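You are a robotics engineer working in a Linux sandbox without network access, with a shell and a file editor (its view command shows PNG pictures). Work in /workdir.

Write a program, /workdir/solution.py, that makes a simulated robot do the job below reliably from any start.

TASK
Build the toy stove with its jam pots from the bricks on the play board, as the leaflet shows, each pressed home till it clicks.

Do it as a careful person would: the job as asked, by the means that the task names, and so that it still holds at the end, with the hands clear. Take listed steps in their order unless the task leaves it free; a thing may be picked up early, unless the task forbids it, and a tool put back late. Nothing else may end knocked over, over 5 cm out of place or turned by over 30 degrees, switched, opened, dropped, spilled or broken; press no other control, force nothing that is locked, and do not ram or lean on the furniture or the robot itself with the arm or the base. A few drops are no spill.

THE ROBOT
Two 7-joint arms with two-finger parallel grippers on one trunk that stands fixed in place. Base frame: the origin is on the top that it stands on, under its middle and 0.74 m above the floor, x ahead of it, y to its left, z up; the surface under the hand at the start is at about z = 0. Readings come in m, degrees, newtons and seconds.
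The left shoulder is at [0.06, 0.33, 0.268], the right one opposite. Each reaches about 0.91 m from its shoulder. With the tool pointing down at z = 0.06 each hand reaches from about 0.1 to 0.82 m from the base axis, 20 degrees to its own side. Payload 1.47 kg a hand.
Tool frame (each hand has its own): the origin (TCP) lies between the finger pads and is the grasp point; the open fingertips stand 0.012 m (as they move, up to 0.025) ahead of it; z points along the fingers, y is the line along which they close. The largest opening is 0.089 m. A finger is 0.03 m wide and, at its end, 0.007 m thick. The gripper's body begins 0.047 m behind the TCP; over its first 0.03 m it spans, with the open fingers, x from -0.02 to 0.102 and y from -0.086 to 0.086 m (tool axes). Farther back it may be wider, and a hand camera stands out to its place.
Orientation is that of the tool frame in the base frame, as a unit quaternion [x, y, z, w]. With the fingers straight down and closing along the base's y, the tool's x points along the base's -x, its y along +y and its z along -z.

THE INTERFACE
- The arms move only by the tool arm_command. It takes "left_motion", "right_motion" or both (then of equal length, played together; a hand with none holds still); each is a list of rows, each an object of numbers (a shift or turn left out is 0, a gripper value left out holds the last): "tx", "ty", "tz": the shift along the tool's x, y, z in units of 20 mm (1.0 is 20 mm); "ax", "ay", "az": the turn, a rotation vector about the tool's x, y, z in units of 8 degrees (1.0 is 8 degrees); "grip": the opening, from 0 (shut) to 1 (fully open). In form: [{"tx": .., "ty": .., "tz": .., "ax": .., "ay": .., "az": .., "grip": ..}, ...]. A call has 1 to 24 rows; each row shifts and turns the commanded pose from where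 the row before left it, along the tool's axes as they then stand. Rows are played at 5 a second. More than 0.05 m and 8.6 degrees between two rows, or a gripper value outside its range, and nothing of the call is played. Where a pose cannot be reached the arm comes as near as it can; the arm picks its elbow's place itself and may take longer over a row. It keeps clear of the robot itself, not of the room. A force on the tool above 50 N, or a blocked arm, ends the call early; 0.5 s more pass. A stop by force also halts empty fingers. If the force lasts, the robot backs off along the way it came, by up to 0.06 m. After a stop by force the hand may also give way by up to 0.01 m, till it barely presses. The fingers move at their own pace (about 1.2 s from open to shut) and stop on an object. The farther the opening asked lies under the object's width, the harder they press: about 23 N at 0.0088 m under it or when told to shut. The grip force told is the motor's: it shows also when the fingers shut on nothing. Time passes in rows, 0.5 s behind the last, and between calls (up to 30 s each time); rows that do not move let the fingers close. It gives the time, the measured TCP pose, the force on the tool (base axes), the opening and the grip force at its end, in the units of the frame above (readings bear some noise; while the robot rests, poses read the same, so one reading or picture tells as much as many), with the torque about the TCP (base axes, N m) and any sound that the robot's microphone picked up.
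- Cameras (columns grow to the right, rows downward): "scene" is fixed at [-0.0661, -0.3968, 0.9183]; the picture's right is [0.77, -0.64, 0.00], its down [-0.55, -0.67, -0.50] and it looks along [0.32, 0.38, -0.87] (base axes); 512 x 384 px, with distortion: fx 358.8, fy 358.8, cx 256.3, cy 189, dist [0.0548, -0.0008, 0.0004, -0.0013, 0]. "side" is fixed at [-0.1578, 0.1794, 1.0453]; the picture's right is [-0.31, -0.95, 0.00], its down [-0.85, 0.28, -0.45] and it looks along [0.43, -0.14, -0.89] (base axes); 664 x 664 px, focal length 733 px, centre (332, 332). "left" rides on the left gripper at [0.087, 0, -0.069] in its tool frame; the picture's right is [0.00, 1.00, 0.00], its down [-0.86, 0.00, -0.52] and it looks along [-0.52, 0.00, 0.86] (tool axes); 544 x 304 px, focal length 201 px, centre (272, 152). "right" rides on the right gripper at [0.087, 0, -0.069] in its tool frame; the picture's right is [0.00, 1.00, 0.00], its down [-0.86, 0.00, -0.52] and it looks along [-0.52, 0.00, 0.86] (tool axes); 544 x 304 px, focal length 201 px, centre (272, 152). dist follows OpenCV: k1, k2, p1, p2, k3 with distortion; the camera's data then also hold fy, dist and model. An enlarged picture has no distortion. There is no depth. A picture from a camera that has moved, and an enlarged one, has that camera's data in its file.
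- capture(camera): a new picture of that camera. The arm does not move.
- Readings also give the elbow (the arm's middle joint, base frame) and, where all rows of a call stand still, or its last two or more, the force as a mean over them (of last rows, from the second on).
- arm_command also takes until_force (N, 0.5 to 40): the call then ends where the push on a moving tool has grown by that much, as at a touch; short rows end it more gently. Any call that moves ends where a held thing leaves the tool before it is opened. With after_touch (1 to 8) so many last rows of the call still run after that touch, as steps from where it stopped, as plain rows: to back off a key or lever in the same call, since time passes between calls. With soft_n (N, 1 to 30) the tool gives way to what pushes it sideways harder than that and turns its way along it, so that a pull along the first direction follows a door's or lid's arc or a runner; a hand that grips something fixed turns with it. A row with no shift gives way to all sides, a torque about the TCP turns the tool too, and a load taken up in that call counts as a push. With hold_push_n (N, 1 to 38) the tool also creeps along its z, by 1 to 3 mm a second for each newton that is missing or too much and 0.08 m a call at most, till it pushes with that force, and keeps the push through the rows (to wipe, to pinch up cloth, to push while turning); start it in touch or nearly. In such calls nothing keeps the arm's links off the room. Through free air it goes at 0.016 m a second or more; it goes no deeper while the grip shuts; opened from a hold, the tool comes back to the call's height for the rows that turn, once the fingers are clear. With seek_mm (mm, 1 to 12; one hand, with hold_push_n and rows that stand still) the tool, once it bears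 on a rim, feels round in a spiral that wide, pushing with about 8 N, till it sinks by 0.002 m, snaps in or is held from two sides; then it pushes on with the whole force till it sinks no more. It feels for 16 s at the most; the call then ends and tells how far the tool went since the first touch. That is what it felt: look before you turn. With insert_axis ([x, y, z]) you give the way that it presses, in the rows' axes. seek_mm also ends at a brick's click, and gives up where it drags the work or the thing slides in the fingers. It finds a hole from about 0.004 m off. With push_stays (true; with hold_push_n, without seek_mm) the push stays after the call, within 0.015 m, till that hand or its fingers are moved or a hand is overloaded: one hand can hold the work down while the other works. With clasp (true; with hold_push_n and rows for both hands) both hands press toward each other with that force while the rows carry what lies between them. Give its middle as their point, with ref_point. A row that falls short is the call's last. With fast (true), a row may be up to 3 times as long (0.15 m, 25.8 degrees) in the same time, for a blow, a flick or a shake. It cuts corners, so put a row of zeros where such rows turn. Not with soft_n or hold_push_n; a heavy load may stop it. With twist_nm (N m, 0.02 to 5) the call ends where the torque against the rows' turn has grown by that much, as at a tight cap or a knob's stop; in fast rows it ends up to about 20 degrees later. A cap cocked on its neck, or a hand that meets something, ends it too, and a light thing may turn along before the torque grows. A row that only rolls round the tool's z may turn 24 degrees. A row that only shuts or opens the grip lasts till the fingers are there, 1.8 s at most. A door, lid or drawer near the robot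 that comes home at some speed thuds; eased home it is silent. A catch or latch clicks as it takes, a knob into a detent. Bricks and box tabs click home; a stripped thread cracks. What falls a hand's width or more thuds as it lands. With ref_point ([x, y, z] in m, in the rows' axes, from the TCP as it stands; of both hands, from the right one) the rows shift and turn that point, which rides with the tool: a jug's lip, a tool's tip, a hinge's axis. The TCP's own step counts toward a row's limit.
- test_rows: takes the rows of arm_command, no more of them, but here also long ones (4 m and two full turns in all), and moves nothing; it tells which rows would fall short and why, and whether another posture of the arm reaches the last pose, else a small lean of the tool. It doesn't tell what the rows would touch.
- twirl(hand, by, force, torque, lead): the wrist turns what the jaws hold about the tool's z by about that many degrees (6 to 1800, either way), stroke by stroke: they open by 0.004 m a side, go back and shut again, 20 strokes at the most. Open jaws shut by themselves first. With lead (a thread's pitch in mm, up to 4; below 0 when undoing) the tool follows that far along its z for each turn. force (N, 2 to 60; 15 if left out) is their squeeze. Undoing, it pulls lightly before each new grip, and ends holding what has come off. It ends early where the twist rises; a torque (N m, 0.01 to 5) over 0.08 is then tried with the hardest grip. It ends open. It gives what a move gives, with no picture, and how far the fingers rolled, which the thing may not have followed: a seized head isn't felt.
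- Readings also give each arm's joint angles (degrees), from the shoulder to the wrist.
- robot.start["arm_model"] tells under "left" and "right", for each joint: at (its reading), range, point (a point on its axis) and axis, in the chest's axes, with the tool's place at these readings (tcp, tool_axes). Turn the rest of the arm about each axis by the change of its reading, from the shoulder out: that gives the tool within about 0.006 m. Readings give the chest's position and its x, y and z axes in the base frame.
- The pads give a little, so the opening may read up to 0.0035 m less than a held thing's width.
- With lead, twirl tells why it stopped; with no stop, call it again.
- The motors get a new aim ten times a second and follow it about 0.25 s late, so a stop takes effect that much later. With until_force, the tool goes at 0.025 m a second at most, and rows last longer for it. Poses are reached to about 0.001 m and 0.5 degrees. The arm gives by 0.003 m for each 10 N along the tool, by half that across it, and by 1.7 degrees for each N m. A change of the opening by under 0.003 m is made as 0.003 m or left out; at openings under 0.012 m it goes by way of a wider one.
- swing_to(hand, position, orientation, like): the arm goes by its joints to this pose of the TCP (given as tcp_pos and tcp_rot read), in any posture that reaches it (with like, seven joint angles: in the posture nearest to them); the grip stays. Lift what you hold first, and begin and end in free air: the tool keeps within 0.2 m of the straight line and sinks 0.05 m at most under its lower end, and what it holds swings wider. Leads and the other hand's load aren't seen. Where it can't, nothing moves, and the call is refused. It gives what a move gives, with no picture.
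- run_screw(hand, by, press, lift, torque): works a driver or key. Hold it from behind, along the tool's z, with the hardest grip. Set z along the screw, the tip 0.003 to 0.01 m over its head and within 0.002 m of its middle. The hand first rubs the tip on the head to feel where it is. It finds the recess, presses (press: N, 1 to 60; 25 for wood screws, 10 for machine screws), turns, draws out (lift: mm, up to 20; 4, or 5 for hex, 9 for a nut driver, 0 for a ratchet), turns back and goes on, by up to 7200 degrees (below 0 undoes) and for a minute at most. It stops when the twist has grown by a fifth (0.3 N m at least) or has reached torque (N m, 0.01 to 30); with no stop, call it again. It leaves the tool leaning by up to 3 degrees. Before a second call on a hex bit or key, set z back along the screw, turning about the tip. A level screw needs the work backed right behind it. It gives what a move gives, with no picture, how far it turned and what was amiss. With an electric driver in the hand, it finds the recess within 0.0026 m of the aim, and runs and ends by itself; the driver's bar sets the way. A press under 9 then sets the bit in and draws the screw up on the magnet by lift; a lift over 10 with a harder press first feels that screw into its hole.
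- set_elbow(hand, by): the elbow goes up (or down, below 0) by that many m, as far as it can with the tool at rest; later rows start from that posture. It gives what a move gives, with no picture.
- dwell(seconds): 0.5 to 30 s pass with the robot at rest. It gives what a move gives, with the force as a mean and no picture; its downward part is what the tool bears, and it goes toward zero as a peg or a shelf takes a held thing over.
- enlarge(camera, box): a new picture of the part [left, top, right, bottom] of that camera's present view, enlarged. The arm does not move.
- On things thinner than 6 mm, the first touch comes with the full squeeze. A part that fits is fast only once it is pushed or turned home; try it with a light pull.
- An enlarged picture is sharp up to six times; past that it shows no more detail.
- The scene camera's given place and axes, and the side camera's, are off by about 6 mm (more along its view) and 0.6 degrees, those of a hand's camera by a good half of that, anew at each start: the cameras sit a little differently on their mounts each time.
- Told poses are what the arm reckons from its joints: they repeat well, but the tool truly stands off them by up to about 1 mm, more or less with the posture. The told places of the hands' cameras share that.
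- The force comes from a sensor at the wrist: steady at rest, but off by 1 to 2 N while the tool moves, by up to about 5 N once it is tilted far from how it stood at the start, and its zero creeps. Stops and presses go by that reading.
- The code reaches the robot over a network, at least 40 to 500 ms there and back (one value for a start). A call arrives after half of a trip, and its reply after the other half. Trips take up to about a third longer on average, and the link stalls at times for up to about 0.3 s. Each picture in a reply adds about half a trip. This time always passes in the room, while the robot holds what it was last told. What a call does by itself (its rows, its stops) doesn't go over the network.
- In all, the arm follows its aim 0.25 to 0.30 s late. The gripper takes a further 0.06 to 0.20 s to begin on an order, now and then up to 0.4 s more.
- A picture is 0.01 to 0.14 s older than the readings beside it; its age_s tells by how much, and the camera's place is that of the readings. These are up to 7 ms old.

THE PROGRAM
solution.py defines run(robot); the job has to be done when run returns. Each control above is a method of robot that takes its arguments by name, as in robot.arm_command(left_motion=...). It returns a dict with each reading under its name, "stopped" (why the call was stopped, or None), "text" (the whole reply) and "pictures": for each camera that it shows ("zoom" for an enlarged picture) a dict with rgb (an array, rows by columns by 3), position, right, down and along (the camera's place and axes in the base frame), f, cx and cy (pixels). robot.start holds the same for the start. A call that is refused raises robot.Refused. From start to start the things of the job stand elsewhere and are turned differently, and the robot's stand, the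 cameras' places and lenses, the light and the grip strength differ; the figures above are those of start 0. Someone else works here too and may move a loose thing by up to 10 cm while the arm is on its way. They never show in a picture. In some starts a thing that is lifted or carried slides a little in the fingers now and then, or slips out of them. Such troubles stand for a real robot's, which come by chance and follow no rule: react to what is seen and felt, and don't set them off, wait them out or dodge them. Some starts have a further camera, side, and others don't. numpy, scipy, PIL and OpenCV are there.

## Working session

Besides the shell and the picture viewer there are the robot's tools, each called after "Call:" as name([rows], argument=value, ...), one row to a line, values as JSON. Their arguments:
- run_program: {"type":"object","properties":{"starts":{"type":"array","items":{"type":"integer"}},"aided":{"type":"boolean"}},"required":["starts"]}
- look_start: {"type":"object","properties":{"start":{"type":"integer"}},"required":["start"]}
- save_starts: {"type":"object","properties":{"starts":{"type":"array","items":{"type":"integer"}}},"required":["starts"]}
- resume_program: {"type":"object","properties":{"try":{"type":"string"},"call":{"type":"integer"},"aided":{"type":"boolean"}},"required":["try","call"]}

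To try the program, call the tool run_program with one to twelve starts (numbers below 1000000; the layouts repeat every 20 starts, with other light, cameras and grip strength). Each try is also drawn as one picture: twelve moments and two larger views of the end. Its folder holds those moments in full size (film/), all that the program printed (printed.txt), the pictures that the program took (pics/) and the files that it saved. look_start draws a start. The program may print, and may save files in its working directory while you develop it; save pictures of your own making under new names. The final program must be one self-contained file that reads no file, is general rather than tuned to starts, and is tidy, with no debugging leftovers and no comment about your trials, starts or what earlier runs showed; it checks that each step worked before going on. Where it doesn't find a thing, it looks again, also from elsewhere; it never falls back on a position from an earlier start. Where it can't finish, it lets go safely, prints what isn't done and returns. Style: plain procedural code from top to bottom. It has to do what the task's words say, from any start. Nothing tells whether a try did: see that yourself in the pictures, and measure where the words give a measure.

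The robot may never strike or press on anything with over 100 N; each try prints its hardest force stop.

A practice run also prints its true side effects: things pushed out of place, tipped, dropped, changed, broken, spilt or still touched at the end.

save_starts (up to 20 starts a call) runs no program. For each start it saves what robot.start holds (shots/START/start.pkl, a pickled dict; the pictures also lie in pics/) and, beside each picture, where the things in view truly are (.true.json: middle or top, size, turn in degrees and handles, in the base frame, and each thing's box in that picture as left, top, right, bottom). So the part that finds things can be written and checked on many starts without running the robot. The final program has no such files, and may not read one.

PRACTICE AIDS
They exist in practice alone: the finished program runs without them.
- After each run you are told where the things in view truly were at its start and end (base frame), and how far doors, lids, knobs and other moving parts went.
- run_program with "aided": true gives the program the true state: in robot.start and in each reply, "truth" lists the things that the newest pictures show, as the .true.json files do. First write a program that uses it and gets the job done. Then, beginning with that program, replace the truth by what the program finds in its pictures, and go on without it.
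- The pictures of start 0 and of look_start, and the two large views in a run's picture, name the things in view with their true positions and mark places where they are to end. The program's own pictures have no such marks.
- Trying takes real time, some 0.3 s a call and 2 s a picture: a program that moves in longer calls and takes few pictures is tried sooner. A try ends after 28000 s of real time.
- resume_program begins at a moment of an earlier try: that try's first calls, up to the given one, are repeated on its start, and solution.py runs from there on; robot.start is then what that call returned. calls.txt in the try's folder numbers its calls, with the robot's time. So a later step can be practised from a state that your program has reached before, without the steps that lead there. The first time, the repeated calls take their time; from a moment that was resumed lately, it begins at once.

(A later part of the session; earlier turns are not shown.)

```bash
cd /workdir; cat src/f_find.py src/y_run.py src/z_dev.py
```

```text
# ---------------------------------------------------------------- finding the loose bricks

RANGE = 0.58
SHADES = ["black", "grey", "white"]


def alone(shape):
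    return [(shape, np.eye(4))]


def kinds_left(job):
    return [step[:2] for step in STEPS[len(job["model"]) - 1:]]


def kind_of(brick):
    return brick["colour"], brick["shape"]


def colour_of(job, view, shape, T, blockers):
    """Which of the colours that this shape is still wanted in the brick has (None if it has none of them), and how
    light its darkest parts are, which glare doesn't reach, against the ground round it, which shares its shadow."""
    size, inside, free = pixel_size(view, T[:3, 3]), silhouette(view, [body_solid(shape, T)]), silhouette(view, blockers) == 0
    mask = (cv2.erode(inside, disc(0.001 / size)) > 0) & free
    around = (cv2.dilate(inside, disc(0.02 / size)) > cv2.dilate(inside, disc(0.004 / size))) & free
    if not mask.any() or not around.any():
        return None, 0
    board, table = job["tones"][view["hand"]]
    warmth, greenness, _ = (view["tone"][mask] - (board + table) / 2).T
    light = np.percentile(view["tone"][..., 2][mask], 3) - np.median(view["tone"][..., 2][around])
    job["tone log"] = np.round([*np.percentile(warmth, (50, 80)), np.median(greenness), light], 2)  #D
    if np.percentile(warmth, 80) > 0.56:
        likely = ["yellow", "orange", "red"]
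    elif np.median(greenness) > 0.15:
        likely = []
    elif np.median(warmth) < -0.42 or np.median(greenness) < -0.15:
        likely = ["purple" if np.median(greenness) < 0.45 * np.median(warmth) else "blue"]
    else:
        likely = SHADES if light < -1.4 else SHADES[::-1]
    return next((colour for colour in likely if (colour, shape) in kinds_left(job)), None), light


def settle_shades(job, shape):
    """Once all black, grey and white bricks of a shape are found, tell them apart by comparing them."""
    wanted = sorted((colour for colour, other in kinds_left(job) if other == shape and colour in SHADES), key=SHADES.index)
    known = [brick for brick in job["loose"] if brick["shape"] == shape and brick["colour"] in SHADES]
    if len(known) == len(wanted):
        for brick, colour in zip(sorted(known, key=lambda brick: brick["light"]), wanted):
            brick["colour"] = colour


def outline_misfit(view, bare, shape, T, others):
    """The share of a brick's upper face that shows bare ground, and the share just round the brick that doesn't."""
    size, (centre, half, is_round) = pixel_size(view, T[:3, 3]), body_solid(shape, T)
    inside, free = silhouette(view, solids_of(shape, T)), cv2.dilate(silhouette(view, others), disc(0.003 / size)) == 0
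    axis = np.abs(T[2, :3]).argmax()
    lifted = pose(T[:3, axis] * np.sign(T[2, axis]) * 1.8 * half[axis]) @ centre
    upper = inside & silhouette(view, [(lifted, half, is_round)])
    within = (cv2.erode(upper, disc(0.0015 / size)) > 0) & free
    beyond = (cv2.dilate(inside, disc(0.008 / size)) > cv2.dilate(inside, disc(0.003 / size))) & free
    return (bare & within).sum() / (within.sum() + 1), (~bare & beyond).sum() / (beyond.sum() + 1)


def resting(shape, middle, floor, turn):
    """The brick in this orientation, lying on the floor with its middle over this point."""
    depth = -apply(turn, surface_points(shape) - (0, 0, SHAPES[shape][2] / 2))[:, 2].min()
    return pose((*middle[:2], floor + depth)) @ turn @ pose((0, 0, -SHAPES[shape][2] / 2))


def upright_turns(shape):
    step = 15 if SHAPES[shape][0] < 3 else 6 if SHAPES[shape][0] < 6 else 4
    return [spin("z", yaw) for yaw in range(0, symmetry(shape), step)]


def fallen_turns(shape):
    sides = [spin("x", 90)] + ([spin("y", 90)] if shape in ("2x3 brick", "1x2 brick") else [])
    step = 10 if SHAPES[shape][0] < 6 else 5
    turns = [spin("z", yaw) @ side for side in sides for yaw in range(0, 360, step)]
    return turns + [turn @ spin("x", 180) for turn in upright_turns(shape)]


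def ground_under(job, shape, T):
    """The height of a brick's lowest point, and that of the lowest ground under it and close round it."""
    points = apply(T, surface_points(shape))
    return points[:, 2].min(), cell_value(job["floor"], points + 0.5 * (points - points.mean(0))).min()


def grounded(job, view, shape, T):
    """The pose moved along the line of sight onto the table or the board, if it is about there."""
    if tilt_of(T) < 2.5:
        middle = middle_of(shape, T)
        T = level_pose(pose(middle - T[:3, 3]) @ T, middle[2] - SHAPES[shape][2] / 2)
    lowest, floor = ground_under(job, shape, T)
    change = (BOARD if lowest > BOARD / 2 else floor) - lowest
    return nearer_and_farther(view, T, [change])[0] if -0.003 <= change <= 0.005 else T


def unexplained(view, shape, T, blockers):
    """The share of the clear edges within a brick's outline that its model doesn't have."""
    size = pixel_size(view, T[:3, 3])
    inside = cv2.erode(silhouette(view, [body_solid(shape, T)]), disc(0.001 / size)) > silhouette(view, blockers)
    pixels = project(view, apply(T, visible_edges(alone(shape), T, view["T"][:3, 3], (), 0.0006)[:, :3]))
    drawn = np.zeros(inside.shape, np.uint8)
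    drawn[tuple(np.round(pixels[in_picture(view, pixels)]).astype(int).T[::-1])] = 1
    weight = view["strength"] ** 4 * inside
    return weight[cv2.dilate(drawn, disc(max(0.001 / size, 2))) == 0].sum() / (weight.sum() + 1e-9)


def buried(shape, T, others):
    """How far a brick would reach into the table (m), and the share of its body that would lie within other things."""
    centre, half, _ = body_solid(shape, T)
    points = apply(centre, 0.55 * half * np.array(list(product((-1, 0, 1), repeat=3))))
    return -apply(T, surface_points(shape))[:, 2].min(), in_solids(points, others).mean()


def fitted(job, view, bare, shape, T, others):
    """A brick fitted from this pose, with its merit."""
    eye = view["T"][:3, 3]
    blockers = view["fingers"] + (model_solids(job) if share_hidden(job, shape, T, eye) > 0 else [])
    for _ in range(2):
        T, quality = refine([view], alone(shape), T, blockers, (T, (0.004, 0.004, 0.002, 0.15, 0.15, 0.15)), 0.0016)
    holes, spill = outline_misfit(view, bare, shape, T, others + view["fingers"])
    colour, light = colour_of(job, view, shape, T, view["fingers"])
    sunk, within = buried(shape, T, others)
    odd = unexplained(view, shape, T, view["fingers"])
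    merit = quality - holes - 0.6 * spill - 0.4 * odd - (colour is None)
    merit -= 50 * max(sunk - 0.003, 0) + 2 * within + max(share_hidden(job, shape, T, eye) - 0.3, 0)
    return {"colour": colour, "light": light, "shape": shape, "T": grounded(job, view, shape, T),
            "tone": job.get("tone log"), "raw": T, "odd": odd,  #D
            "quality": quality, "holes": holes, "merit": merit}


def best_fit(job, view, bare, shape, guesses, reach, others, tries=1):
    found = search(view, alone(shape), guesses, reach, view["fingers"])[:tries]
    return max((fitted(job, view, bare, shape, T, others) for _, T in found), key=lambda fit: fit["merit"])


def on_its_grid(job, view, bare, fit, others):
    """A fit, or a better one that lies a stud or more farther along: the rows of studs match there, too."""
    while 0.1 < fit["merit"] < 0.7 and not SHAPES[fit["shape"]][3]:
        shifts = [PITCH * np.eye(3)[axis] * sign for axis in (0, 1) for sign in (1, -1) if SHAPES[fit["shape"]][axis] > 1]
        other = max((fitted(job, view, bare, fit["shape"], fit["T"] @ pose(shift), others) for shift in shifts),
                    key=lambda fit: fit["merit"])
        if other["merit"] < fit["merit"] + 0.03:
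            break
        fit = other
    return fit


def solids_round(job, spot):
    """The robot's feet, the model, and the loose bricks but the one at this spot."""
    here = [brick for brick in job["loose"] if norm(middle_of(brick["shape"], brick["T"])[:2] - spot[:2]) < 0.02]
    return robot_solids(job, 0.006, 0.04) + [body_solid(shape, T) for shape, T in all_parts(job, here)]


def shapes_left(job):
    return [shape for shape in SHAPES if shape in [kind[1] for kind in kinds_left(job)]]


def turned_about(T, point, turn):
    return pose(point, turn) @ pose(-np.asarray(point)) @ T


def sides_of(shape):
    """Directions, some 14 degrees apart, from which a brick can be seen, but for those that show the same."""
    for latitude in np.radians(np.linspace(-90, 90, 13)):
        count = int(symmetry(shape) / 15 * np.cos(latitude) + 0.5) or 1
        for longitude in np.radians(np.arange(count) * symmetry(shape) / count):
            yield np.array([np.cos(longitude) * np.cos(latitude), np.sin(longitude) * np.cos(latitude), np.sin(latitude)])


def tumbled(job, view, edges, shape, spot, reach):
    """The best fit of a brick that may lie in any way near a spot. The search uses the view edges, which may be the
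    same view with all known edges left out."""
    eye, found = view["T"][:3, 3], []
    sight = (eye - spot) / norm(eye - spot)
    for side in sides_of(shape):
        T = pose(spot, Rotation.align_vectors(sight, side)[0].as_rotvec()) @ pose((0, 0, -SHAPES[shape][2] / 2))
        rows = visible_edges(alone(shape), T, eye, (), 0.0015)
        angles = np.arange(0, 2 * np.pi, min(0.0035 / half_size(shape).max(), 0.2))
        matches = [slide_search(edges, rows, turned_about(T, spot, sight * angle), reach) for angle in angles]
        found += [((score - 0.1) * np.sqrt(len(rows)), T) for score, T in sorted(matches, key=lambda match: -match[0])[:2]]
    fits, bare, others = [], bare_ground(job, view)[1], solids_round(job, spot)
    for _, T in sorted(found, key=lambda match: -match[0])[:10]:
        for size in (1, 0.5):
            T = search(edges, alone(shape), nearer_and_farther(view, T, size * np.arange(-3, 4) * 0.006), 0.003)[0][1]
            turns = np.radians(6 * size) * np.vstack([np.zeros(3), np.eye(3), -np.eye(3)])
            T = search(edges, alone(shape), [turned_about(T, middle_of(shape, T), turn) for turn in turns], 0.003)[0][1]
        fits.append(fitted(job, view, bare, shape, T, others))
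    return max(fits, key=lambda fit: fit["merit"])


def convincing(fit):
    return fit["merit"] > 0.42 and fit["quality"] > 0.5 and fit["holes"] < 0.25


def lost_shapes(job):
    return sorted({shape for _, shape in missing(job)}) if job["last seen"] is not None else []


def identify(job, view, spot, reach):
    """The brick that lies near a spot; None if no shape fits."""
    bare, floor = bare_ground(job, view)[1], float(cell_value(job["floor"], spot))
    shapes, others = shapes_left(job), solids_round(job, spot)

    def guesses(shape, turns):
        return [resting(shape, spot, floor, turn) for turn in turns]

    def leaning(fit):
        middle = middle_of(fit["shape"], fit["T"])
        level = pose(turn=turn_of(level_pose(fit["T"], 0)))
        return [resting(fit["shape"], middle, 0, pose(turn=np.radians(lean) * np.array([np.cos(way), np.sin(way), 0]))
                        @ level @ spin("z", yaw))
                for lean in (9, 18) for way in np.arange(8) * np.pi / 4 for yaw in (-6, 0, 6)]

    def ranked(fits):
        return sorted(fits, key=lambda fit: -fit["merit"])

    def upright(tries):
        return [best_fit(job, view, bare, shape, guesses(shape, upright_turns(shape)), reach, others, tries) for shape in shapes]

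    fits = ranked(upright(1))
    if fits[0]["merit"] < 0.65:
        fits = ranked(upright(3))
        fits = ranked([on_its_grid(job, view, bare, fit, others) for fit in fits[:2]] + fits[2:])
        fits = ranked(fits + [best_fit(job, view, bare, fit["shape"], leaning(fit), 0.012, others, 2) for fit in fits[:3]])
    if fits[0]["merit"] < 0.55:
        fits = ranked(fits + [best_fit(job, view, bare, shape, guesses(shape, fallen_turns(shape)), reach, others, 2)
                              for shape in shapes])
    if 0.1 < fits[0]["merit"] < 0.55:
        middle = middle_of(fits[0]["shape"], fits[0]["T"])
        fits = ranked(fits + [tumbled(job, view, view, shape, middle, 0.02) for shape in lost_shapes(job)[:2]])
    log(job, "  identify", np.round(spot * 1000), *["| %s m%.2f q%.2f h%.2f o%.2f t%.0f" % (f["shape"], f["merit"], f["quality"], f["holes"], f["odd"], tilt_of(f["T"])) for f in fits[:3]])  #D
    return fits[0] if convincing(fits[0]) else None


def remember(job, brick):
    """Enter a brick, in place of any that was thought to lie there."""
    middle = middle_of(brick["shape"], brick["T"])
    job["loose"] = [other for other in job["loose"] if norm(middle_of(other["shape"], other["T"]) - middle) > 0.014] + [brick]
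    settle_shades(job, brick["shape"])
    log(job, "  found", brick["colour"], brick["shape"], fmt(brick["T"]), "raw z %.1f" % (1000 * brick.get("raw", brick["T"])[2, 3]), "m %.2f" % brick.get("merit", 0), brick.get("tone"))  #D


def forget(job, brick):
    job["loose"] = [other for other in job["loose"] if other is not brick]


def look_again(job, hand, brick):
    """Look closely at where a brick should lie. Gives the brick that does lie there, or None."""
    shape, spot = brick["shape"], middle_of(brick["shape"], brick["T"])
    view = look(job, hand, spot, 0.045 + 2 * half_size(shape).max())
    bare, others = bare_ground(job, view)[1], solids_round(job, spot)
    seen = best_fit(job, view, bare, shape, [brick["T"] @ spin("z", yaw) for yaw in (0, -4, 4)], 0.006, others)
    seen = on_its_grid(job, view, bare, seen, others)
    forget(job, brick)
    job["last seen"] = spot
    unmoved = norm(middle_of(shape, seen["T"]) - spot) < 0.003
    if seen["merit"] < 0.55 and seen["quality"] < (0.68 if unmoved else 0.8):
        log(job, "  doubt m%.2f q%.2f" % (seen["merit"], seen["quality"]))  #D
        other = identify(job, view, spot, 0.025)
        if seen["merit"] < 0.42 or (other and other["merit"] > seen["merit"] + 0.08):
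            seen = other
    if seen:
        if seen["shape"] == shape and norm(middle_of(shape, seen["T"]) - spot) < 0.01:
            seen.update(colour=brick["colour"], light=brick.get("light", seen["light"]))
        remember(job, seen)
    return seen


def strange_edges(job, view, plate):
    """The view without the edges of the model, wherever that shows as it should, and of the known loose bricks."""
    rows = visible_edges(job["model"], plate, view["T"][:3, 3], view["fingers"], 0.0005)
    pixels, normals = project_edges(view, rows, plate)
    offsets, clear = edge_offsets(view, pixels, normals, 1.5)
    shown, size = in_picture(view, pixels), pixel_size(view, plate[:3, 3])
    cells = tuple(np.round(pixels[shown]).astype(int).T[::-1])
    drawn, borne_out = np.zeros((2, *view["size"][::-1]), np.float32)
    np.add.at(drawn, cells, 1)
    np.add.at(borne_out, cells, (clear * (np.abs(offsets) < 1.2))[shown])
    share = ndimage.gaussian_filter(borne_out, 0.003 / size) / (ndimage.gaussian_filter(drawn, 0.003 / size) + 1e-6)
    known = cv2.dilate(np.uint8((drawn > 0) & (share > 0.42)), disc(0.002 / size))
    loose = [solid for brick in job["loose"] for solid in solids_of(brick["shape"], brick["T"])]
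< truncated lines 285-317 >
..."T"][:2, 3] - eye[:2]) < eye[2] and in_picture(wide, project(wide, brick["T"][:3, 3]), 25) \
                and outline_misfit(wide, bare, brick["shape"], brick["T"], wide["fingers"])[0] > 0.4:
            log(job, "  gone?", kind_of(brick))  #D
            look_again(job, hand, brick)
    update_room(job)
    pixels = project(wide, np.dstack([CELLS, np.full(seen.shape, BOARD / 2)]))
    cut_off = ~in_picture(wide, pixels, 5) | (sample(cv2.dilate(silhouette(wide, wide["fingers"]), disc(9)), pixels) > 0)
    large = cv2.dilate(cv2.morphologyEx(np.uint8(~free), cv2.MORPH_OPEN, disc(0.042 / CELL)), disc(0.01 / CELL))
    near = (norm(CELLS - eye[:2]) < 1.3 * eye[2]) & (norm(CELLS - job["centre"]) < RANGE)
    new = seen & ~free & (large == 0) & near
    job["cleared"] |= free & near
    for _ in range(30):
        known = cv2.dilate(silhouette(wide, [solid for part in all_parts(job) for solid in solids_of(*part)]), disc(3))
        new &= sample(known, pixels) == 0
        labels, count = ndimage.label(cv2.morphologyEx(np.uint8(new), cv2.MORPH_OPEN, np.ones((3, 3))))
        if not count:
            break
        patch = labels == 1 + np.bincount(labels.ravel())[1:].argmax()
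        spot, brick = on_level(wide, pixels[patch].mean(0), 0.014), None
        if not (patch & cut_off).any():
            brick = identify(job, look(job, hand, spot, 0.13), spot, 0.012 + 0.3 * np.ptp(CELLS[patch], axis=0).max())
        before = len(job["loose"])
        if brick:
            remember(job, brick)
        if len(job["loose"]) <= before or patch.sum() * CELL ** 2 < 0.002:
            new &= ~patch
    if lost_shapes(job) and norm(job["plate"][:2, 3] - eye[:2]) < 0.7 * eye[2] \
            and in_picture(wide, project(wide, job["plate"][:3, 3]), 50):
        look_over_model(job, hand)
    update_room(job)
    for brick in job["loose"]:
        lowest, floor = ground_under(job, brick["shape"], brick["T"])
        brick["T"] = above(brick["T"], max(floor - lowest, 0))


def missing(job):
    """The kinds of brick that are still to be built in but whose place isn't known."""
    wanted = kinds_left(job)
    for brick in job["loose"]:
        if kind_of(brick) in wanted:
            wanted.remove(kind_of(brick))
    return wanted


def in_sight(job, hand, tool, points):
    """Which points on the table this hand's camera would see well from a pose, with the fingers open."""
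    lens = dict(job["lens"][hand], T=tool @ job["mount"][hand])
    eye = lens["T"][:3, 3]
    solids = robot_solids(job, 0.015) + [body_solid(shape, T) for shape, T in built_parts(job)[1::3]]
    solids += [(T, half + 0.004, False) for T, half, _ in finger_solids(tool, OPENING)]
    seen = in_picture(lens, project(lens, points), 25) & (norm(points[:, :2] - eye[:2]) < 1.1 * eye[2])
    seen[seen] = ~hidden(points[seen], eye, solids)
    return seen


def hunt(job, found):
    """Look from one place after another until found() is true: each time from where most is in sight of the
    ground that hasn't been seen bare yet, above all near the place where a brick was seen last."""
    if found():
        return True
    cells = CELLS[::4, ::4].reshape(-1, 2)
    cells = cells[(norm(cells - job["centre"]) < RANGE) & (cell_value(job["room"], cells) > 0.01)]
    on_model = over_plate(job, cells)
    points, views = np.column_stack([cells, np.where(on_model, model_top(job), 0.01)]), []
    for hand, x, y, yaw in product(HANDS, (0.1, 0.2, 0.3, 0.4), np.arange(-1, 5) * 0.12, range(0, 360, 45)):
        tool = downward((x, job["centre"][1] + HANDS[hand] * y, LOOKOUT), yaw)
        if effort(job, hand, tool) < 2 and gap_to_tall_things(job, tool, gripper_boxes(OPENING, OPENING)) > 0.03:
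            views.append((hand, tool, in_sight(job, hand, tool, points)))
    likely = np.ones(len(cells))
    if job["last seen"] is not None:
        likely += 100 * np.exp(-(norm(cells - job["last seen"][:2]) / 0.1) ** 2)
    for _ in range(min(16, len(views))):
        open_ground = ~job["cleared"] & (cv2.dilate(np.uint8(footprints(job)), disc(3)) == 0)
        weights = likely * (cell_value(open_ground, cells) | on_model)
        worth = [weights[seen].sum() / (3 + effort(job, hand, tool) + (hand != job["busy"])) for hand, tool, seen in views]
        hand, tool, seen = views.pop(int(np.argmax(worth)))
        likely[seen] *= 0.5
        take_turn(job, hand)
        if travel(job, hand, tool, OPENING):
            glance(job, hand)
        if found():
            return True
    return False


# ---------------------------------------------------------------- the job


def new_job(robot):
    start = robot.start
    job = {"robot": robot, "read": start, "model": [("base plate", np.eye(4))], "loose": [], "tones": {}, "held": {},
           "plate": spin("z", -90), "centre": np.array([0.28, 0.0]), "board": np.zeros(CELLS.shape[:2], bool),
           "slant of seen": np.full(CELLS.shape[:2], np.inf), "slant of bare": np.full(CELLS.shape[:2], np.inf),
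           "shoulder height": start["chest position"][2], "shoulder": {}, "roll sense": {}, "mount": {}, "lens": {}, "correction": {}, "parking": {},
           "cleared": np.zeros(CELLS.shape[:2], bool), "clicks": 0, "given up": 0, "busy": None, "tried": [], "last seen": None}
    for hand in HANDS:
        arm, view = start["arm_model"][hand], make_view(start["pictures"][hand])
        job["shoulder"][hand] = np.add(arm["point"][0], start["chest position"])[:2]
        job["roll sense"][hand] = -np.sign(np.dot(arm["axis"][6], arm["tool_axes"][2]))
        job["mount"][hand] = inverse(tool_pose(job, hand)) @ view["T"]
        job["lens"][hand] = {key: view[key] for key in ("f", "centre", "size")}
        job["correction"][hand] = np.eye(4)
    update_room(job)
    return job


def stand_aside(job, hand):
    side = HANDS[hand]
    goal = parking_pose(job, hand, side * (PARKED + max(side * job["centre"][1], 0)))
    return arrived(job, hand, goal) or sweep(job, hand, goal)


def look_behind(job, hand):
    """A thing that stands at this side hides the ground on its near side from the lookouts: look from there, too."""
    side, lens = HANDS[hand], pose((-job["mount"][hand][0, 3], 0, 0))
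    options = []
    for x, yaw in product((0, 0.02, 0.04), range(0, 106, 15)):
        tool = downward((*job["centre"] + (x - 0.085, 0.42 * side), LOOKOUT), side * yaw) @ lens
        options.append((strain(job, hand, tool, 0.005) + 100 * x + abs(yaw - 90) / 60, tool))
    if cell_value(job["room"], job["centre"] + (0, 0.5 * side)) < 0.03:
        if any(sweep(job, hand, tool) for _, tool in by_cost(options)[:3]):
            glance(job, hand)


def get_ready(job):
    """With each hand in turn: find the base plate, calibrate the camera on it, and look over that side."""
    for hand, side in HANDS.items():
        for shift, yaw in ((0.03, 90), (-0.08, 0), (0.15, 90), (0.03, 0), (-0.2, 90)):
            stand_aside(job, other_hand(hand))
            place = np.array([0.29, job["centre"][1] + side * shift, LOOKOUT])
            sweep(job, hand, downward(pushed_out(job, hand, place), side * yaw), OPENING)
            if spot_plate(job, hand):
                job["centre"] = job["plate"][:2, 3]
                stand_aside(job, other_hand(hand))
                if calibrate(job, hand):
                    break
        else:
            return False
        for distance in (0.03, 0.25, 0.5):
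            place = np.array([0.31, job["centre"][1] + side * distance, LOOKOUT])
            if sweep(job, hand, downward(pushed_out(job, hand, place), side * 90)):
                glance(job, hand)
        look_behind(job, hand)
        job["busy"] = hand
    for hand, side in HANDS.items():
        job["parking"][hand] = in_the_open(job, hand, parking_pose(job, hand, job["centre"][1] + side * PARKED))
    return True


def bricks_for(job, step):
    return [brick for brick in job["loose"] if kind_of(brick) == step[:2]]


def in_the_way(job, step, bricks):
    """The other loose bricks that lie close to these or to the step's seat."""
    places = [brick["T"][:2, 3] for brick in bricks] + [(job["plate"] @ seat_of(step))[:2, 3]]
    return [brick for brick in job["loose"] if kind_of(brick) != step[:2] and norm(places - brick["T"][:2, 3]).min() < 0.08]


def choose_plan(job, step, holds, choosy):
    """Take a brick straight to its seat; failing that, or if choosy and that is awkward, move it to a better place;
    failing that move what hinders it."""
    bricks = bricks_for(job, step)
    plan = direct_plan(job, step, bricks, holds)
    if holds and (plan is None or (choosy and plan["cost"] > 7.5)):
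        relay = relay_plan(job, bricks)
        if plan is None or (relay and relay["cost"] + plan["seating cost"] - 2 < plan["cost"]):
            plan = relay
    return plan or relay_plan(job, in_the_way(job, step, bricks))


def build_step(job, step):
    job["tried"], taken = [], False
    for _ in range(14):
        if len(missing(job)) > job["given up"]:
            job["cleared"][:] = False
            hunt(job, lambda: len(missing(job)) <= job["given up"])
        if not bricks_for(job, step):
            job["cleared"][:] = False
            job["loose"] = [brick for brick in job["loose"] if brick["shape"] != step[1]]
            if not hunt(job, lambda: bricks_for(job, step)):
                return False
        job["given up"] = len(missing(job))
        holds = seat_holds(job, step, bricks_for(job, step))
        plan = choose_plan(job, step, holds, not taken)
        if plan is None:
            log(job, "no plan")  #D
            job["tried"], seat = [], job["plate"] @ seat_of(step)
            shove(job, min(bricks_for(job, step) if holds else job["loose"], key=lambda brick: norm((brick["T"] - seat)[:3, 3])))
            continue
        hand = plan["hand"]
        log(job, "plan", hand, "direct" if plan["placing"] is not None else "RELAY", plan["brick"]["colour"], "cost %.2f" % plan["cost"], "tool", fmt(plan["tool"]), "H", fmt(plan["hold"]["H"]))  #D
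        if not pick_up(job, plan):
            if norm((plan["brick"]["T"] - job["plate"] @ seat_of(step))[:3, 3]) < 0.006 and press_home(job, hand, step):
                return True
            continue
        taken = True
        if plan["placing"] is not None and fit_on(job, hand, step, plan["placing"]):
            return True
        if hand in job["held"]:
            put_down(job, hand, step, holds)
        if hand in job["held"]:
            log(job, "LOST")  #D
            job["last seen"] = tool_pose(job, hand)[:3, 3]
            del job["held"][hand]
            move(job, hand, [raised(tool_pose(job, hand), 0.15)])
    return False


def build(job):
    if not get_ready(job):
        print("The base plate was not found.")
        return
    hunt(job, lambda: not missing(job))
    job["given up"] = len(missing(job))
    log(job, "MISSING", missing(job), len(job["loose"]))  #D
    pickle.dump({k: v for k, v in job.items() if k != "robot"}, open("job.pkl", "wb"))  #D
    for step in STEPS:
        log(job, "STEP", len(job["model"]), step)  #D
        pickle.dump({k: v for k, v in job.items() if k != "robot"}, open("job%02d.pkl" % len(job["model"]), "wb"))  #D
        if not build_step(job, step):
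            return
        job["model"].append((step[1], seat_of(step)))
        make_fast(job)


def run(robot):
    job = new_job(robot)
    try:
        build(job)
    except robot.Refused as refusal:
        print("The robot refused a call:", refusal)
    for hand in list(job["held"]):
        put_down(job, hand, STEPS[len(job["model"]) - 1], ())
    for hand in HANDS:
        park(job, hand)
    for colour, shape in kinds_left(job):
        print("Not built in:", colour, shape)


import re, pickle, time, os  #D
np.set_printoptions(suppress=True, linewidth=200)  #D
def fmt(T): return '%s %s' % (np.round(T[:3, 3] * 1000, 1), np.round(Rotation.from_matrix(T[:3, :3]).as_euler('xyz', degrees=True), 1))  #D
def log(job, *a):  #D
    with open('log.txt', 'a') as f: print('%6.1f' % job['read']['t'], *a, file=f)  #D
def trace(job, h, n, options):  #D
    r = job['read']; std = ('t:', 'left_', 'right_', 'chest')  #D
    extra = [l[:130] for l in r['text'].split('\n') if not l.startswith(std) and 'joints allow' not in l]  #D
    y, lean = yaw_and_lean(tool_pose(job, h))  #D
    log(job, '    >', h[0], n, options or '', np.round(np.array(r[h + '_tcp_pos']) * 1000, 1), 'yaw %.1f lean %.1f' % (y, np.degrees(norm(lean))), 'F', r[h + '_contact_force'], 'w %.1f %.0f' % (r[h + '_gripper_width'] * 1000, r[h + '_grasp_force']), np.round(r[h + '_joint angles']).astype(int), *extra)  #D
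def keep(job, view):  #D
    job['pictures'] = job.get('pictures', 0) + 1  #D
    os.makedirs('views', exist_ok=True)  #D
    data = {k: view[k] for k in ('T', 'told', 'f', 'centre', 'fingers', 'hand')}; data['rgb'] = np.uint8(view['rgb'])  #D
    data['job'] = {k: job[k] for k in ('plate', 'model', 'loose', 'tones', 'shoulder', 'correction', 'read') if k in job}  #D
    pickle.dump(data, open('views/%03d.pkl' % job['pictures'], 'wb'))  #D
    log(job, '    picture', job['pictures'], view['hand'], 'zoom %.1f' % (view['f'] / 201))  #D
_run = run  #D
def run(robot):  #D
    import traceback  #D
    try: _run(robot)  #D
    except Exception: open('log.txt', 'a').write(traceback.format_exc()); print('CRASH')  #D
DEV_DROPS = []  #D
_rng, _dropped, _reach_seat = np.random.default_rng(5), [], reach_seat  #D
def reach_seat(job, hand, step, placing):  #D
    n = STEPS.index(step) + 1  #D
    if _dropped.count(n) < DEV_DROPS.count(n):  #D
        hold = job["held"][hand]  #D
        goal = seating_pose(job["plate"] @ seat_of(step), hold, placing)  #D
        for _ in range(5):  #D
            way = _rng.uniform(0, 6.28); far = _rng.uniform(0, 0.05); lean = _rng.uniform(0, 0.5); a = _rng.uniform(0, 6.28)  #D
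            at = np.array([goal[0, 3] + far * np.cos(way), goal[1, 3] + far * np.sin(way), model_top(job) + _rng.uniform(0.055, 0.1)])  #D
            at = pose(at, (lean * np.cos(a), lean * np.sin(a), 0)) @ pose(turn=turn_of(goal))  #D
            if strain(job, hand, at) < 3 and travel(job, hand, at, load=hold):  #D
                _dropped.append(n); log(job, "DROP at", fmt(at))  #D
                set_width(job, hand, hold["width"] + 0.02); command(job, hand, [{}] * 3); set_width(job, hand, 0)  #D
                return False  #D
    return _reach_seat(job, hand, step, placing)  #D
DEV_MISS = {}  #D
_missed, _press_on = [], press_on  #D
def press_on(job, hand, step, placing, seat):  #D
    n = STEPS.index(step) + 1  #D
    if n in DEV_MISS and n not in _missed:  #D
        _missed.append(n); way = _rng.uniform(0, 6.28); d = DEV_MISS[n] * 0.001 * np.array([np.cos(way), np.sin(way), 0])  #D
        if d @ away_from_neighbours(job, step) < 0: d = -d  #D
        seat = seat @ pose(d); log(job, "MISS by", np.round(d * 1000, 1))  #D
    return _press_on(job, hand, step, placing, seat)  #D
```

```bash
cd /workdir; cat src/g_plan.py
```

```text
# ---------------------------------------------------------------- choosing how to hold a brick
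# A hold is a shape, its pose H in the tool's axes and its width between the fingers.

GIVE = 0.003
MARGIN = 0.004
WIDEST = 0.075
TURN_COST = 30
SHOVE = 0.035
APPROACH = 0.06


def by_cost(options):
    """The (cost, option) pairs that are possible at all, the cheapest first."""
    return sorted((pair for pair in options if pair[0] < np.inf), key=lambda pair: pair[0])


def cheapest(options, surcharge):
    """The option of least cost, from (cost, option) pairs and a further cost that is slow to work out."""
    least, best = np.inf, None
    for cost, option in by_cost(options):
        if cost >= least:
            break
        cost += surcharge(option)
        if cost < least:
            least, best = cost, option
    return best and dict(best, cost=least)


def shortfall(gap, least, ample):
    """A cost that grows as a gap shrinks below what is ample."""
    return np.inf if gap < least else 3 * max((ample - gap) / (ample - least), 0) ** 2


def closing_frames(shape, up, step):
    """Axes, within the brick's, whose z is the side that lies up and whose y is a line to close along."""
    is_round = SHAPES[shape][3]
    if np.abs(up).argmax() == 2:
        frame, step = spin("x", 0 if up[2] > 0 else 180), step if is_round else 90
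    else:
        frame, step = spin("z", heading(up) if is_round else 90 * round(heading(up) / 90)) @ spin("y", 90), 90
    return [frame @ spin("z", yaw) for yaw in range(0, 360, step)]


def holds_on(shape, frames, pitches, offsets):
    """Holds that bite well enough, each with its cost. The tool is pitched about the closing line and offset
    across it, and the fingertips end a little above the brick's underside or above studs there."""
    for frame in frames:
        points = apply(inverse(frame), surface_points(shape))
        low, high = points.min(0), points.max(0)
        middle, width = (low + high) / 2, high[1] - low[1]
        faces = points[points[:, 1] < low[1] + 0.0002], points[points[:, 1] > high[1] - 0.0002]
        lifts = [lift + max(high[2] - low[2] - 0.032, 0) for lift in (0.0013, 0.0045, 0.008, 0.0105)]
        for pitch, offset, lift in product(pitches if width < WIDEST else (), offsets, lifts):
            height = low[2] + lift + FINGER_HALF * abs(np.sin(np.radians(pitch)))
            tips = pose((middle[0] + offset, middle[1], height)) @ spin("y", 180 + pitch)
            x, _, z = zip(*[apply(inverse(tips), face).T for face in faces])
            bite = min(np.minimum(-z[k], FINGER_HALF - np.abs(x[k])).max() for k in (0, 1))
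            if bite > 0.003:
                H = inverse(frame @ tips @ pose((0, 0, -tip_reach(width - GIVE))))
                cost = 0.02 / min(bite, 0.011) + abs(pitch) / 12 + 50 * abs(offset) + 0.002 / (lift + 0.003)
                yield cost, {"shape": shape, "H": H, "width": width}


def boxes_round(hold):
    return gripper_boxes(hold["width"] - GIVE, hold["width"] + 2 * MARGIN)


def seat_obstacles(job, step, skip=()):
    """Points that the gripper could meet at a step's seat, in the seat's axes."""
    seat = job["plate"] @ seat_of(step)
    points = apply(inverse(seat), obstacle_points(job, seat[:3, 3], skip))
    under = (np.abs(points[:, :2]) < half_size(step[1])[:2]).all(1) & (points[:, 2] < STUD_H + 0.0005)
    return points[(points[:, 2] > 0.0005) & ~under]


def seat_holds(job, step, skip):
    """The better holds with which a step's brick can be pressed home, each with its cost, the best first."""
    shape, points, holds = step[1], seat_obstacles(job, step, skip), []
    if (np.abs(points - (0, 0, SHAPES[shape][2] / 2)) < half_size(shape) - 0.001).all(1).any():
        return []
    for frame, pitch in product(closing_frames(shape, (0, 0, 1), 15), (0, -10, 10)):
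        holds += by_cost((cost + shortfall(gap_to_points(inverse(hold["H"]), boxes_round(hold), points), 0.0018, 0.004), hold)
                         for cost, hold in holds_on(shape, [frame], [pitch], np.arange(-3, 4) * 0.0025))[:3 if pitch else 6]
    seat, eye = job["plate"] @ seat_of(step), job["mount"]["left"][:3, 3]
    holds = by_cost((cost + 2.5 * share_hidden(job, shape, seat, apply(seat @ inverse(hold["H"]), eye)), hold)
                    for cost, hold in holds)
    return [(cost, hold) for cost, hold in holds if cost < holds[0][0] + 3]


def effort(job, hand, tool, spare=0):
    """What it costs this hand to work at a pose, with the other one parked. Poses that failed are shunned."""
    failures = [inverse(tried) @ tool for by, tried in job["tried"] if by == hand and norm((tried - tool)[:3, 3]) < 0.03]
    if any(norm(turn_of(change)) < 0.3 for change in failures):
        return np.inf
    tips, wrist, camera = apply(tool, [(0, 0, 0), (0, 0, -WRIST), (0.1, 0, -0.1)])[:, :2]
    parked, shoulder = job["parking"][other_hand(hand)][:2, 3], job["shoulder"][other_hand(hand)]
    cost = shortfall(min(norm(tips - parked), norm(wrist - parked)), 0.2, 0.3)
    cost += shortfall(min(norm(wrist - shoulder), norm(camera - shoulder) + 0.03), 0.165, 0.25)
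    return cost + strain(job, hand, tool, spare) + 2 * len(failures) + 0.1 * (hand != job["busy"])


def crowding(job, tool, hold, obstacles):
    """What it costs to open or shut the fingers round a brick at a pose."""
    boxes = boxes_round(hold)
    if gap_to_floor(job, tool, boxes) < 0.0006 or lowest_of(tool, boxes[1:]) < BOARD + 0.004:
        return np.inf
    cost = shortfall(gap_to_tall_things(job, tool, boxes), 0.003, 0.025)
    return cost if cost == np.inf else cost + shortfall(gap_to_points(tool, boxes, obstacles), 0.0015, 0.008)


def best_pick(job, options):
    obstacles = {}

    def surcharge(plan):
        brick = plan["brick"]
        if id(brick) not in obstacles:
            obstacles[id(brick)] = obstacle_points(job, brick["T"][:3, 3], [brick])
        cost = crowding(job, plan["tool"], plan["hold"], obstacles[id(brick)])
        if cost < np.inf and norm(brick["T"][:2, 3] - job["plate"][:2, 3]) < 0.12:
            eye = (plan["tool"] @ pose((0, 0, -APPROACH)) @ job["mount"][plan["hand"]])[:3, 3]
            cost += 12 * max(share_hidden(job, brick["shape"], brick["T"], eye) - 0.1, 0)
        return cost

    return cheapest(options, surcharge)


def direct_plan(job, step, bricks, holds):
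    """The best way to take one of these bricks so that the same hand can press it home; None if there is none."""
    options, seat = [], job["plate"] @ seat_of(step)
    for (cost, hold), hand in product(holds, HANDS):
        placing = inverse(hold["H"])
        cost += effort(job, hand, seat @ placing, SPARE)
        for brick, turn in product(bricks if cost < np.inf else (), range(0, 360, symmetry(step[1]))):
            if tilt_of(brick["T"]) < 30:
                tool = brick["T"] @ spin("z", turn) @ placing
                plan = {"hand": hand, "brick": brick, "tool": tool, "placing": placing, "seating cost": cost,
                        "hold": dict(hold, H=inverse(tool) @ brick["T"])}
                options.append((cost + effort(job, hand, tool), plan))
    return best_pick(job, options)


def turns_needed(shape, up):
    """How many quarter turns, each with a new grip, set a brick upright that lies with this side up."""
    if abs(up[2]) > 0.7:
        return 0 if up[2] > 0 else 2
    return 1 if 2 * np.abs(np.cross(up, (0, 0, 1))) @ half_size(shape) < WIDEST else 2


def ways_to_rest(hold, fall=0.0045):
    """The tool's poses, each with its cost, that stand a held brick on a floor at the origin, or let it fall a little."""
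    shape, H = hold["shape"], hold["H"]
    across = np.cross(H[1, :3], (0, 0, 1))
    sides = [across / (norm(across) + 1e-9)] if SHAPES[shape][3] else list(np.eye(3)[:2])
    for side, sign in product(sides + [np.array([0, 0, 1])], (1, -1)):
        up = sign * H[:3, :3] @ side
        if up[2] < -0.48 and abs(up[1]) < 0.3:
            tool = downward((0, 0, 0), 0)
            axis = np.cross(tool[:3, :3] @ up, (0, 0, 1))
            tool = pose(turn=axis * np.arccos(min(-up[2], 1)) / (norm(axis) + 1e-12)) @ tool
            middle = middle_of(shape, tool @ H)
            tool = pose((-middle[0], -middle[1], -apply(tool @ H, surface_points(shape))[:, 2].min())) @ tool
            boxes = boxes_round(hold)
            drop = max(0.001 - lowest_of(tool, boxes[:1]), 0.0105 - lowest_of(tool, boxes[1:]), 0)
            if drop < fall:
                yield TURN_COST * turns_needed(shape, sign * side) + 600 * drop, pose((0, 0, drop)) @ tool


def side_up(brick):
    """The direction, in a brick's axes, that lies nearest to the vertical."""
    up = brick["T"][2, :3]
    if np.abs(up).argmax() == 2:
        return 0, 0, np.sign(up[2])
    step = 5 if SHAPES[brick["shape"]][3] else 90
    return tuple(np.round(spin("z", step * round(heading(up) / step))[:3, 0], 3))


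@lru_cache
def relay_holds(shape, up):
    """The holds on a brick that lies with this side up. Their cost includes that of the turns still needed after."""
    reach, pitches = max(half_size(shape).max(), 0.016), (0, -12, 12, -24, 24, -35, 35, -45, 45, -55, 55)
    holds = holds_on(shape, closing_frames(shape, up, 30), pitches, np.linspace(-reach, reach, 9))
    if turns_needed(shape, up) == 0:
        return by_cost(holds)
    return by_cost((cost + min([np.inf] + [rest for rest, _ in ways_to_rest(hold)]), hold) for cost, hold in holds)


def relay_plan(job, bricks, must_turn=False):
    """The best way to take one of these bricks only to set it down, upright or nearer to that, in the open."""
    options = []
    for brick, hand in product(bricks, HANDS):
        limit = TURN_COST * turns_needed(brick["shape"], side_up(brick)) if must_turn else np.inf
        for cost, hold in relay_holds(brick["shape"], side_up(brick)):
            if cost < limit:
                tool = brick["T"] @ inverse(hold["H"])
                options.append((cost + effort(job, hand, tool),
                                {"hand": hand, "brick": brick, "tool": tool, "placing": None, "hold": dict(hold)}))
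    return best_pick(job, options)


def free_spots(job, shape):
    """Places on even, bare ground with room for a brick and the fingers, the nearest to the model first."""
    taken = footprints(job) | (job["room"] < 0.05) | (job["slant of bare"] > 1.5)
    taken |= cv2.morphologyEx(np.uint8(job["floor"] > 0), cv2.MORPH_GRADIENT, disc(1)) > 0
    clear = ndimage.distance_transform_edt(~taken) * CELL > norm(half_size(shape)[:2]) + 0.02
    for _, tried in job["tried"]:
        clear &= norm(CELLS - tried[:2, 3]) > 0.05
    spots = CELLS[::8, ::8][clear[::8, ::8]]
    return spots[np.argsort(norm(spots - job["plate"][:2, 3] - (0.1, 0)))][:60]


def resting_plan(job, hand, hold, step, holds):
    """Where to set a held brick down: upright if may be, and so that it can be taken again for its next turn
    or, with one of these holds, for the step."""
    options = []
    ways = list(ways_to_rest(hold)) or ways_to_rest(hold, 0.015)
    for (cost, tool), spot, yaw in product(ways, free_spots(job, hold["shape"]), range(0, 360, 30)):
        tool = pose((*spot, cell_value(job["floor"], spot))) @ spin("z", yaw) @ tool
        cost += effort(job, hand, tool, SPARE) + 4 * norm(spot - job["plate"][:2, 3] - (0.1, 0))
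        options.append((cost, {"tool": tool}))

    def surcharge(option):
        tool = option["tool"]
        brick = {"shape": hold["shape"], "T": tool @ hold["H"]}
        cost = crowding(job, tool, hold, obstacle_points(job, tool[:3, 3]))
        if cost == np.inf or not holds:
            return cost
        onward = direct_plan(job, step, [brick], holds[:8]) if tilt_of(brick["T"]) < 30 else relay_plan(job, [brick], True)
        return cost + (10 if onward is None else 0)

    return cheapest(by_cost(options)[:150], surcharge)


def shove_plan(job, brick):
    """The best way to shove a brick that can't be taken to a freer place with the shut fingertips."""
    own, boxes, options = apply(brick["T"], surface_points(brick["shape"])), gripper_boxes(0, 0), []
    middle, obstacles = own.mean(0), obstacle_points(job, brick["T"][:3, 3], [brick])
    solids = [(T, half - 0.002, False) for T, half, _ in (body_solid(*part) for part in all_parts(job, [brick]))]
    heights = np.linspace(own[:, 2].min() + 0.002, own[:, 2].max() - 0.004, 4) - middle[2]
    tools = [(abs(pitch) / 15 + 80 * (abs(aside) + height),
              downward((0, aside, height), yaw) @ spin("y", pitch) @ pose((0, 0, -tip_reach(0))))
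             for yaw, pitch, aside, height in product(range(0, 360, 30), (0, -15, 15), np.arange(-2, 3) * 0.008, heights)]
    for way in range(0, 360, 30):
        axes = pose(middle, turn_of(job["plate"])) @ spin("z", way)
        ahead = SHOVE * axes[:3, 0]
        if not any(in_solids(own + share * ahead, solids).any() for share in (0.3, 0.6, 1)):
            free = min(norm(obstacles - middle - ahead).min(initial=0.05), cell_value(job["room"], middle + ahead))
            options += [(cost - 80 * free, {"tool": axes @ tool, "ahead": ahead}) for cost, tool in tools]

    def blocked(tool):
        return gap_to_floor(job, tool, boxes) < 0.001 or gap_to_points(tool, boxes, obstacles[::2]) < 0.002

    def surcharge(plan):
        tool, ahead = plan["tool"], plan["ahead"]
        if gap_to_points(above(tool, 0.002), boxes[:1], own) > 0 or blocked(tool):
            return np.inf
        while gap_to_points(tool, boxes, own) < 0.003:
            tool = pose(-0.1 * ahead) @ tool
        plan["way"] = way = [above(tool, 0.04), tool, pose(ahead) @ tool]
        if any(blocked(tool) for tool in subdivide(way, 0.008)[::-1]):
            return np.inf
        cost, plan["hand"] = min((max(effort(job, hand, tool) for tool in way), hand) for hand in HANDS)
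        return cost + shortfall(min(gap_to_tall_things(job, tool, boxes) for tool in way), 0.003, 0.02)

    return cheapest(options, surcharge)
```

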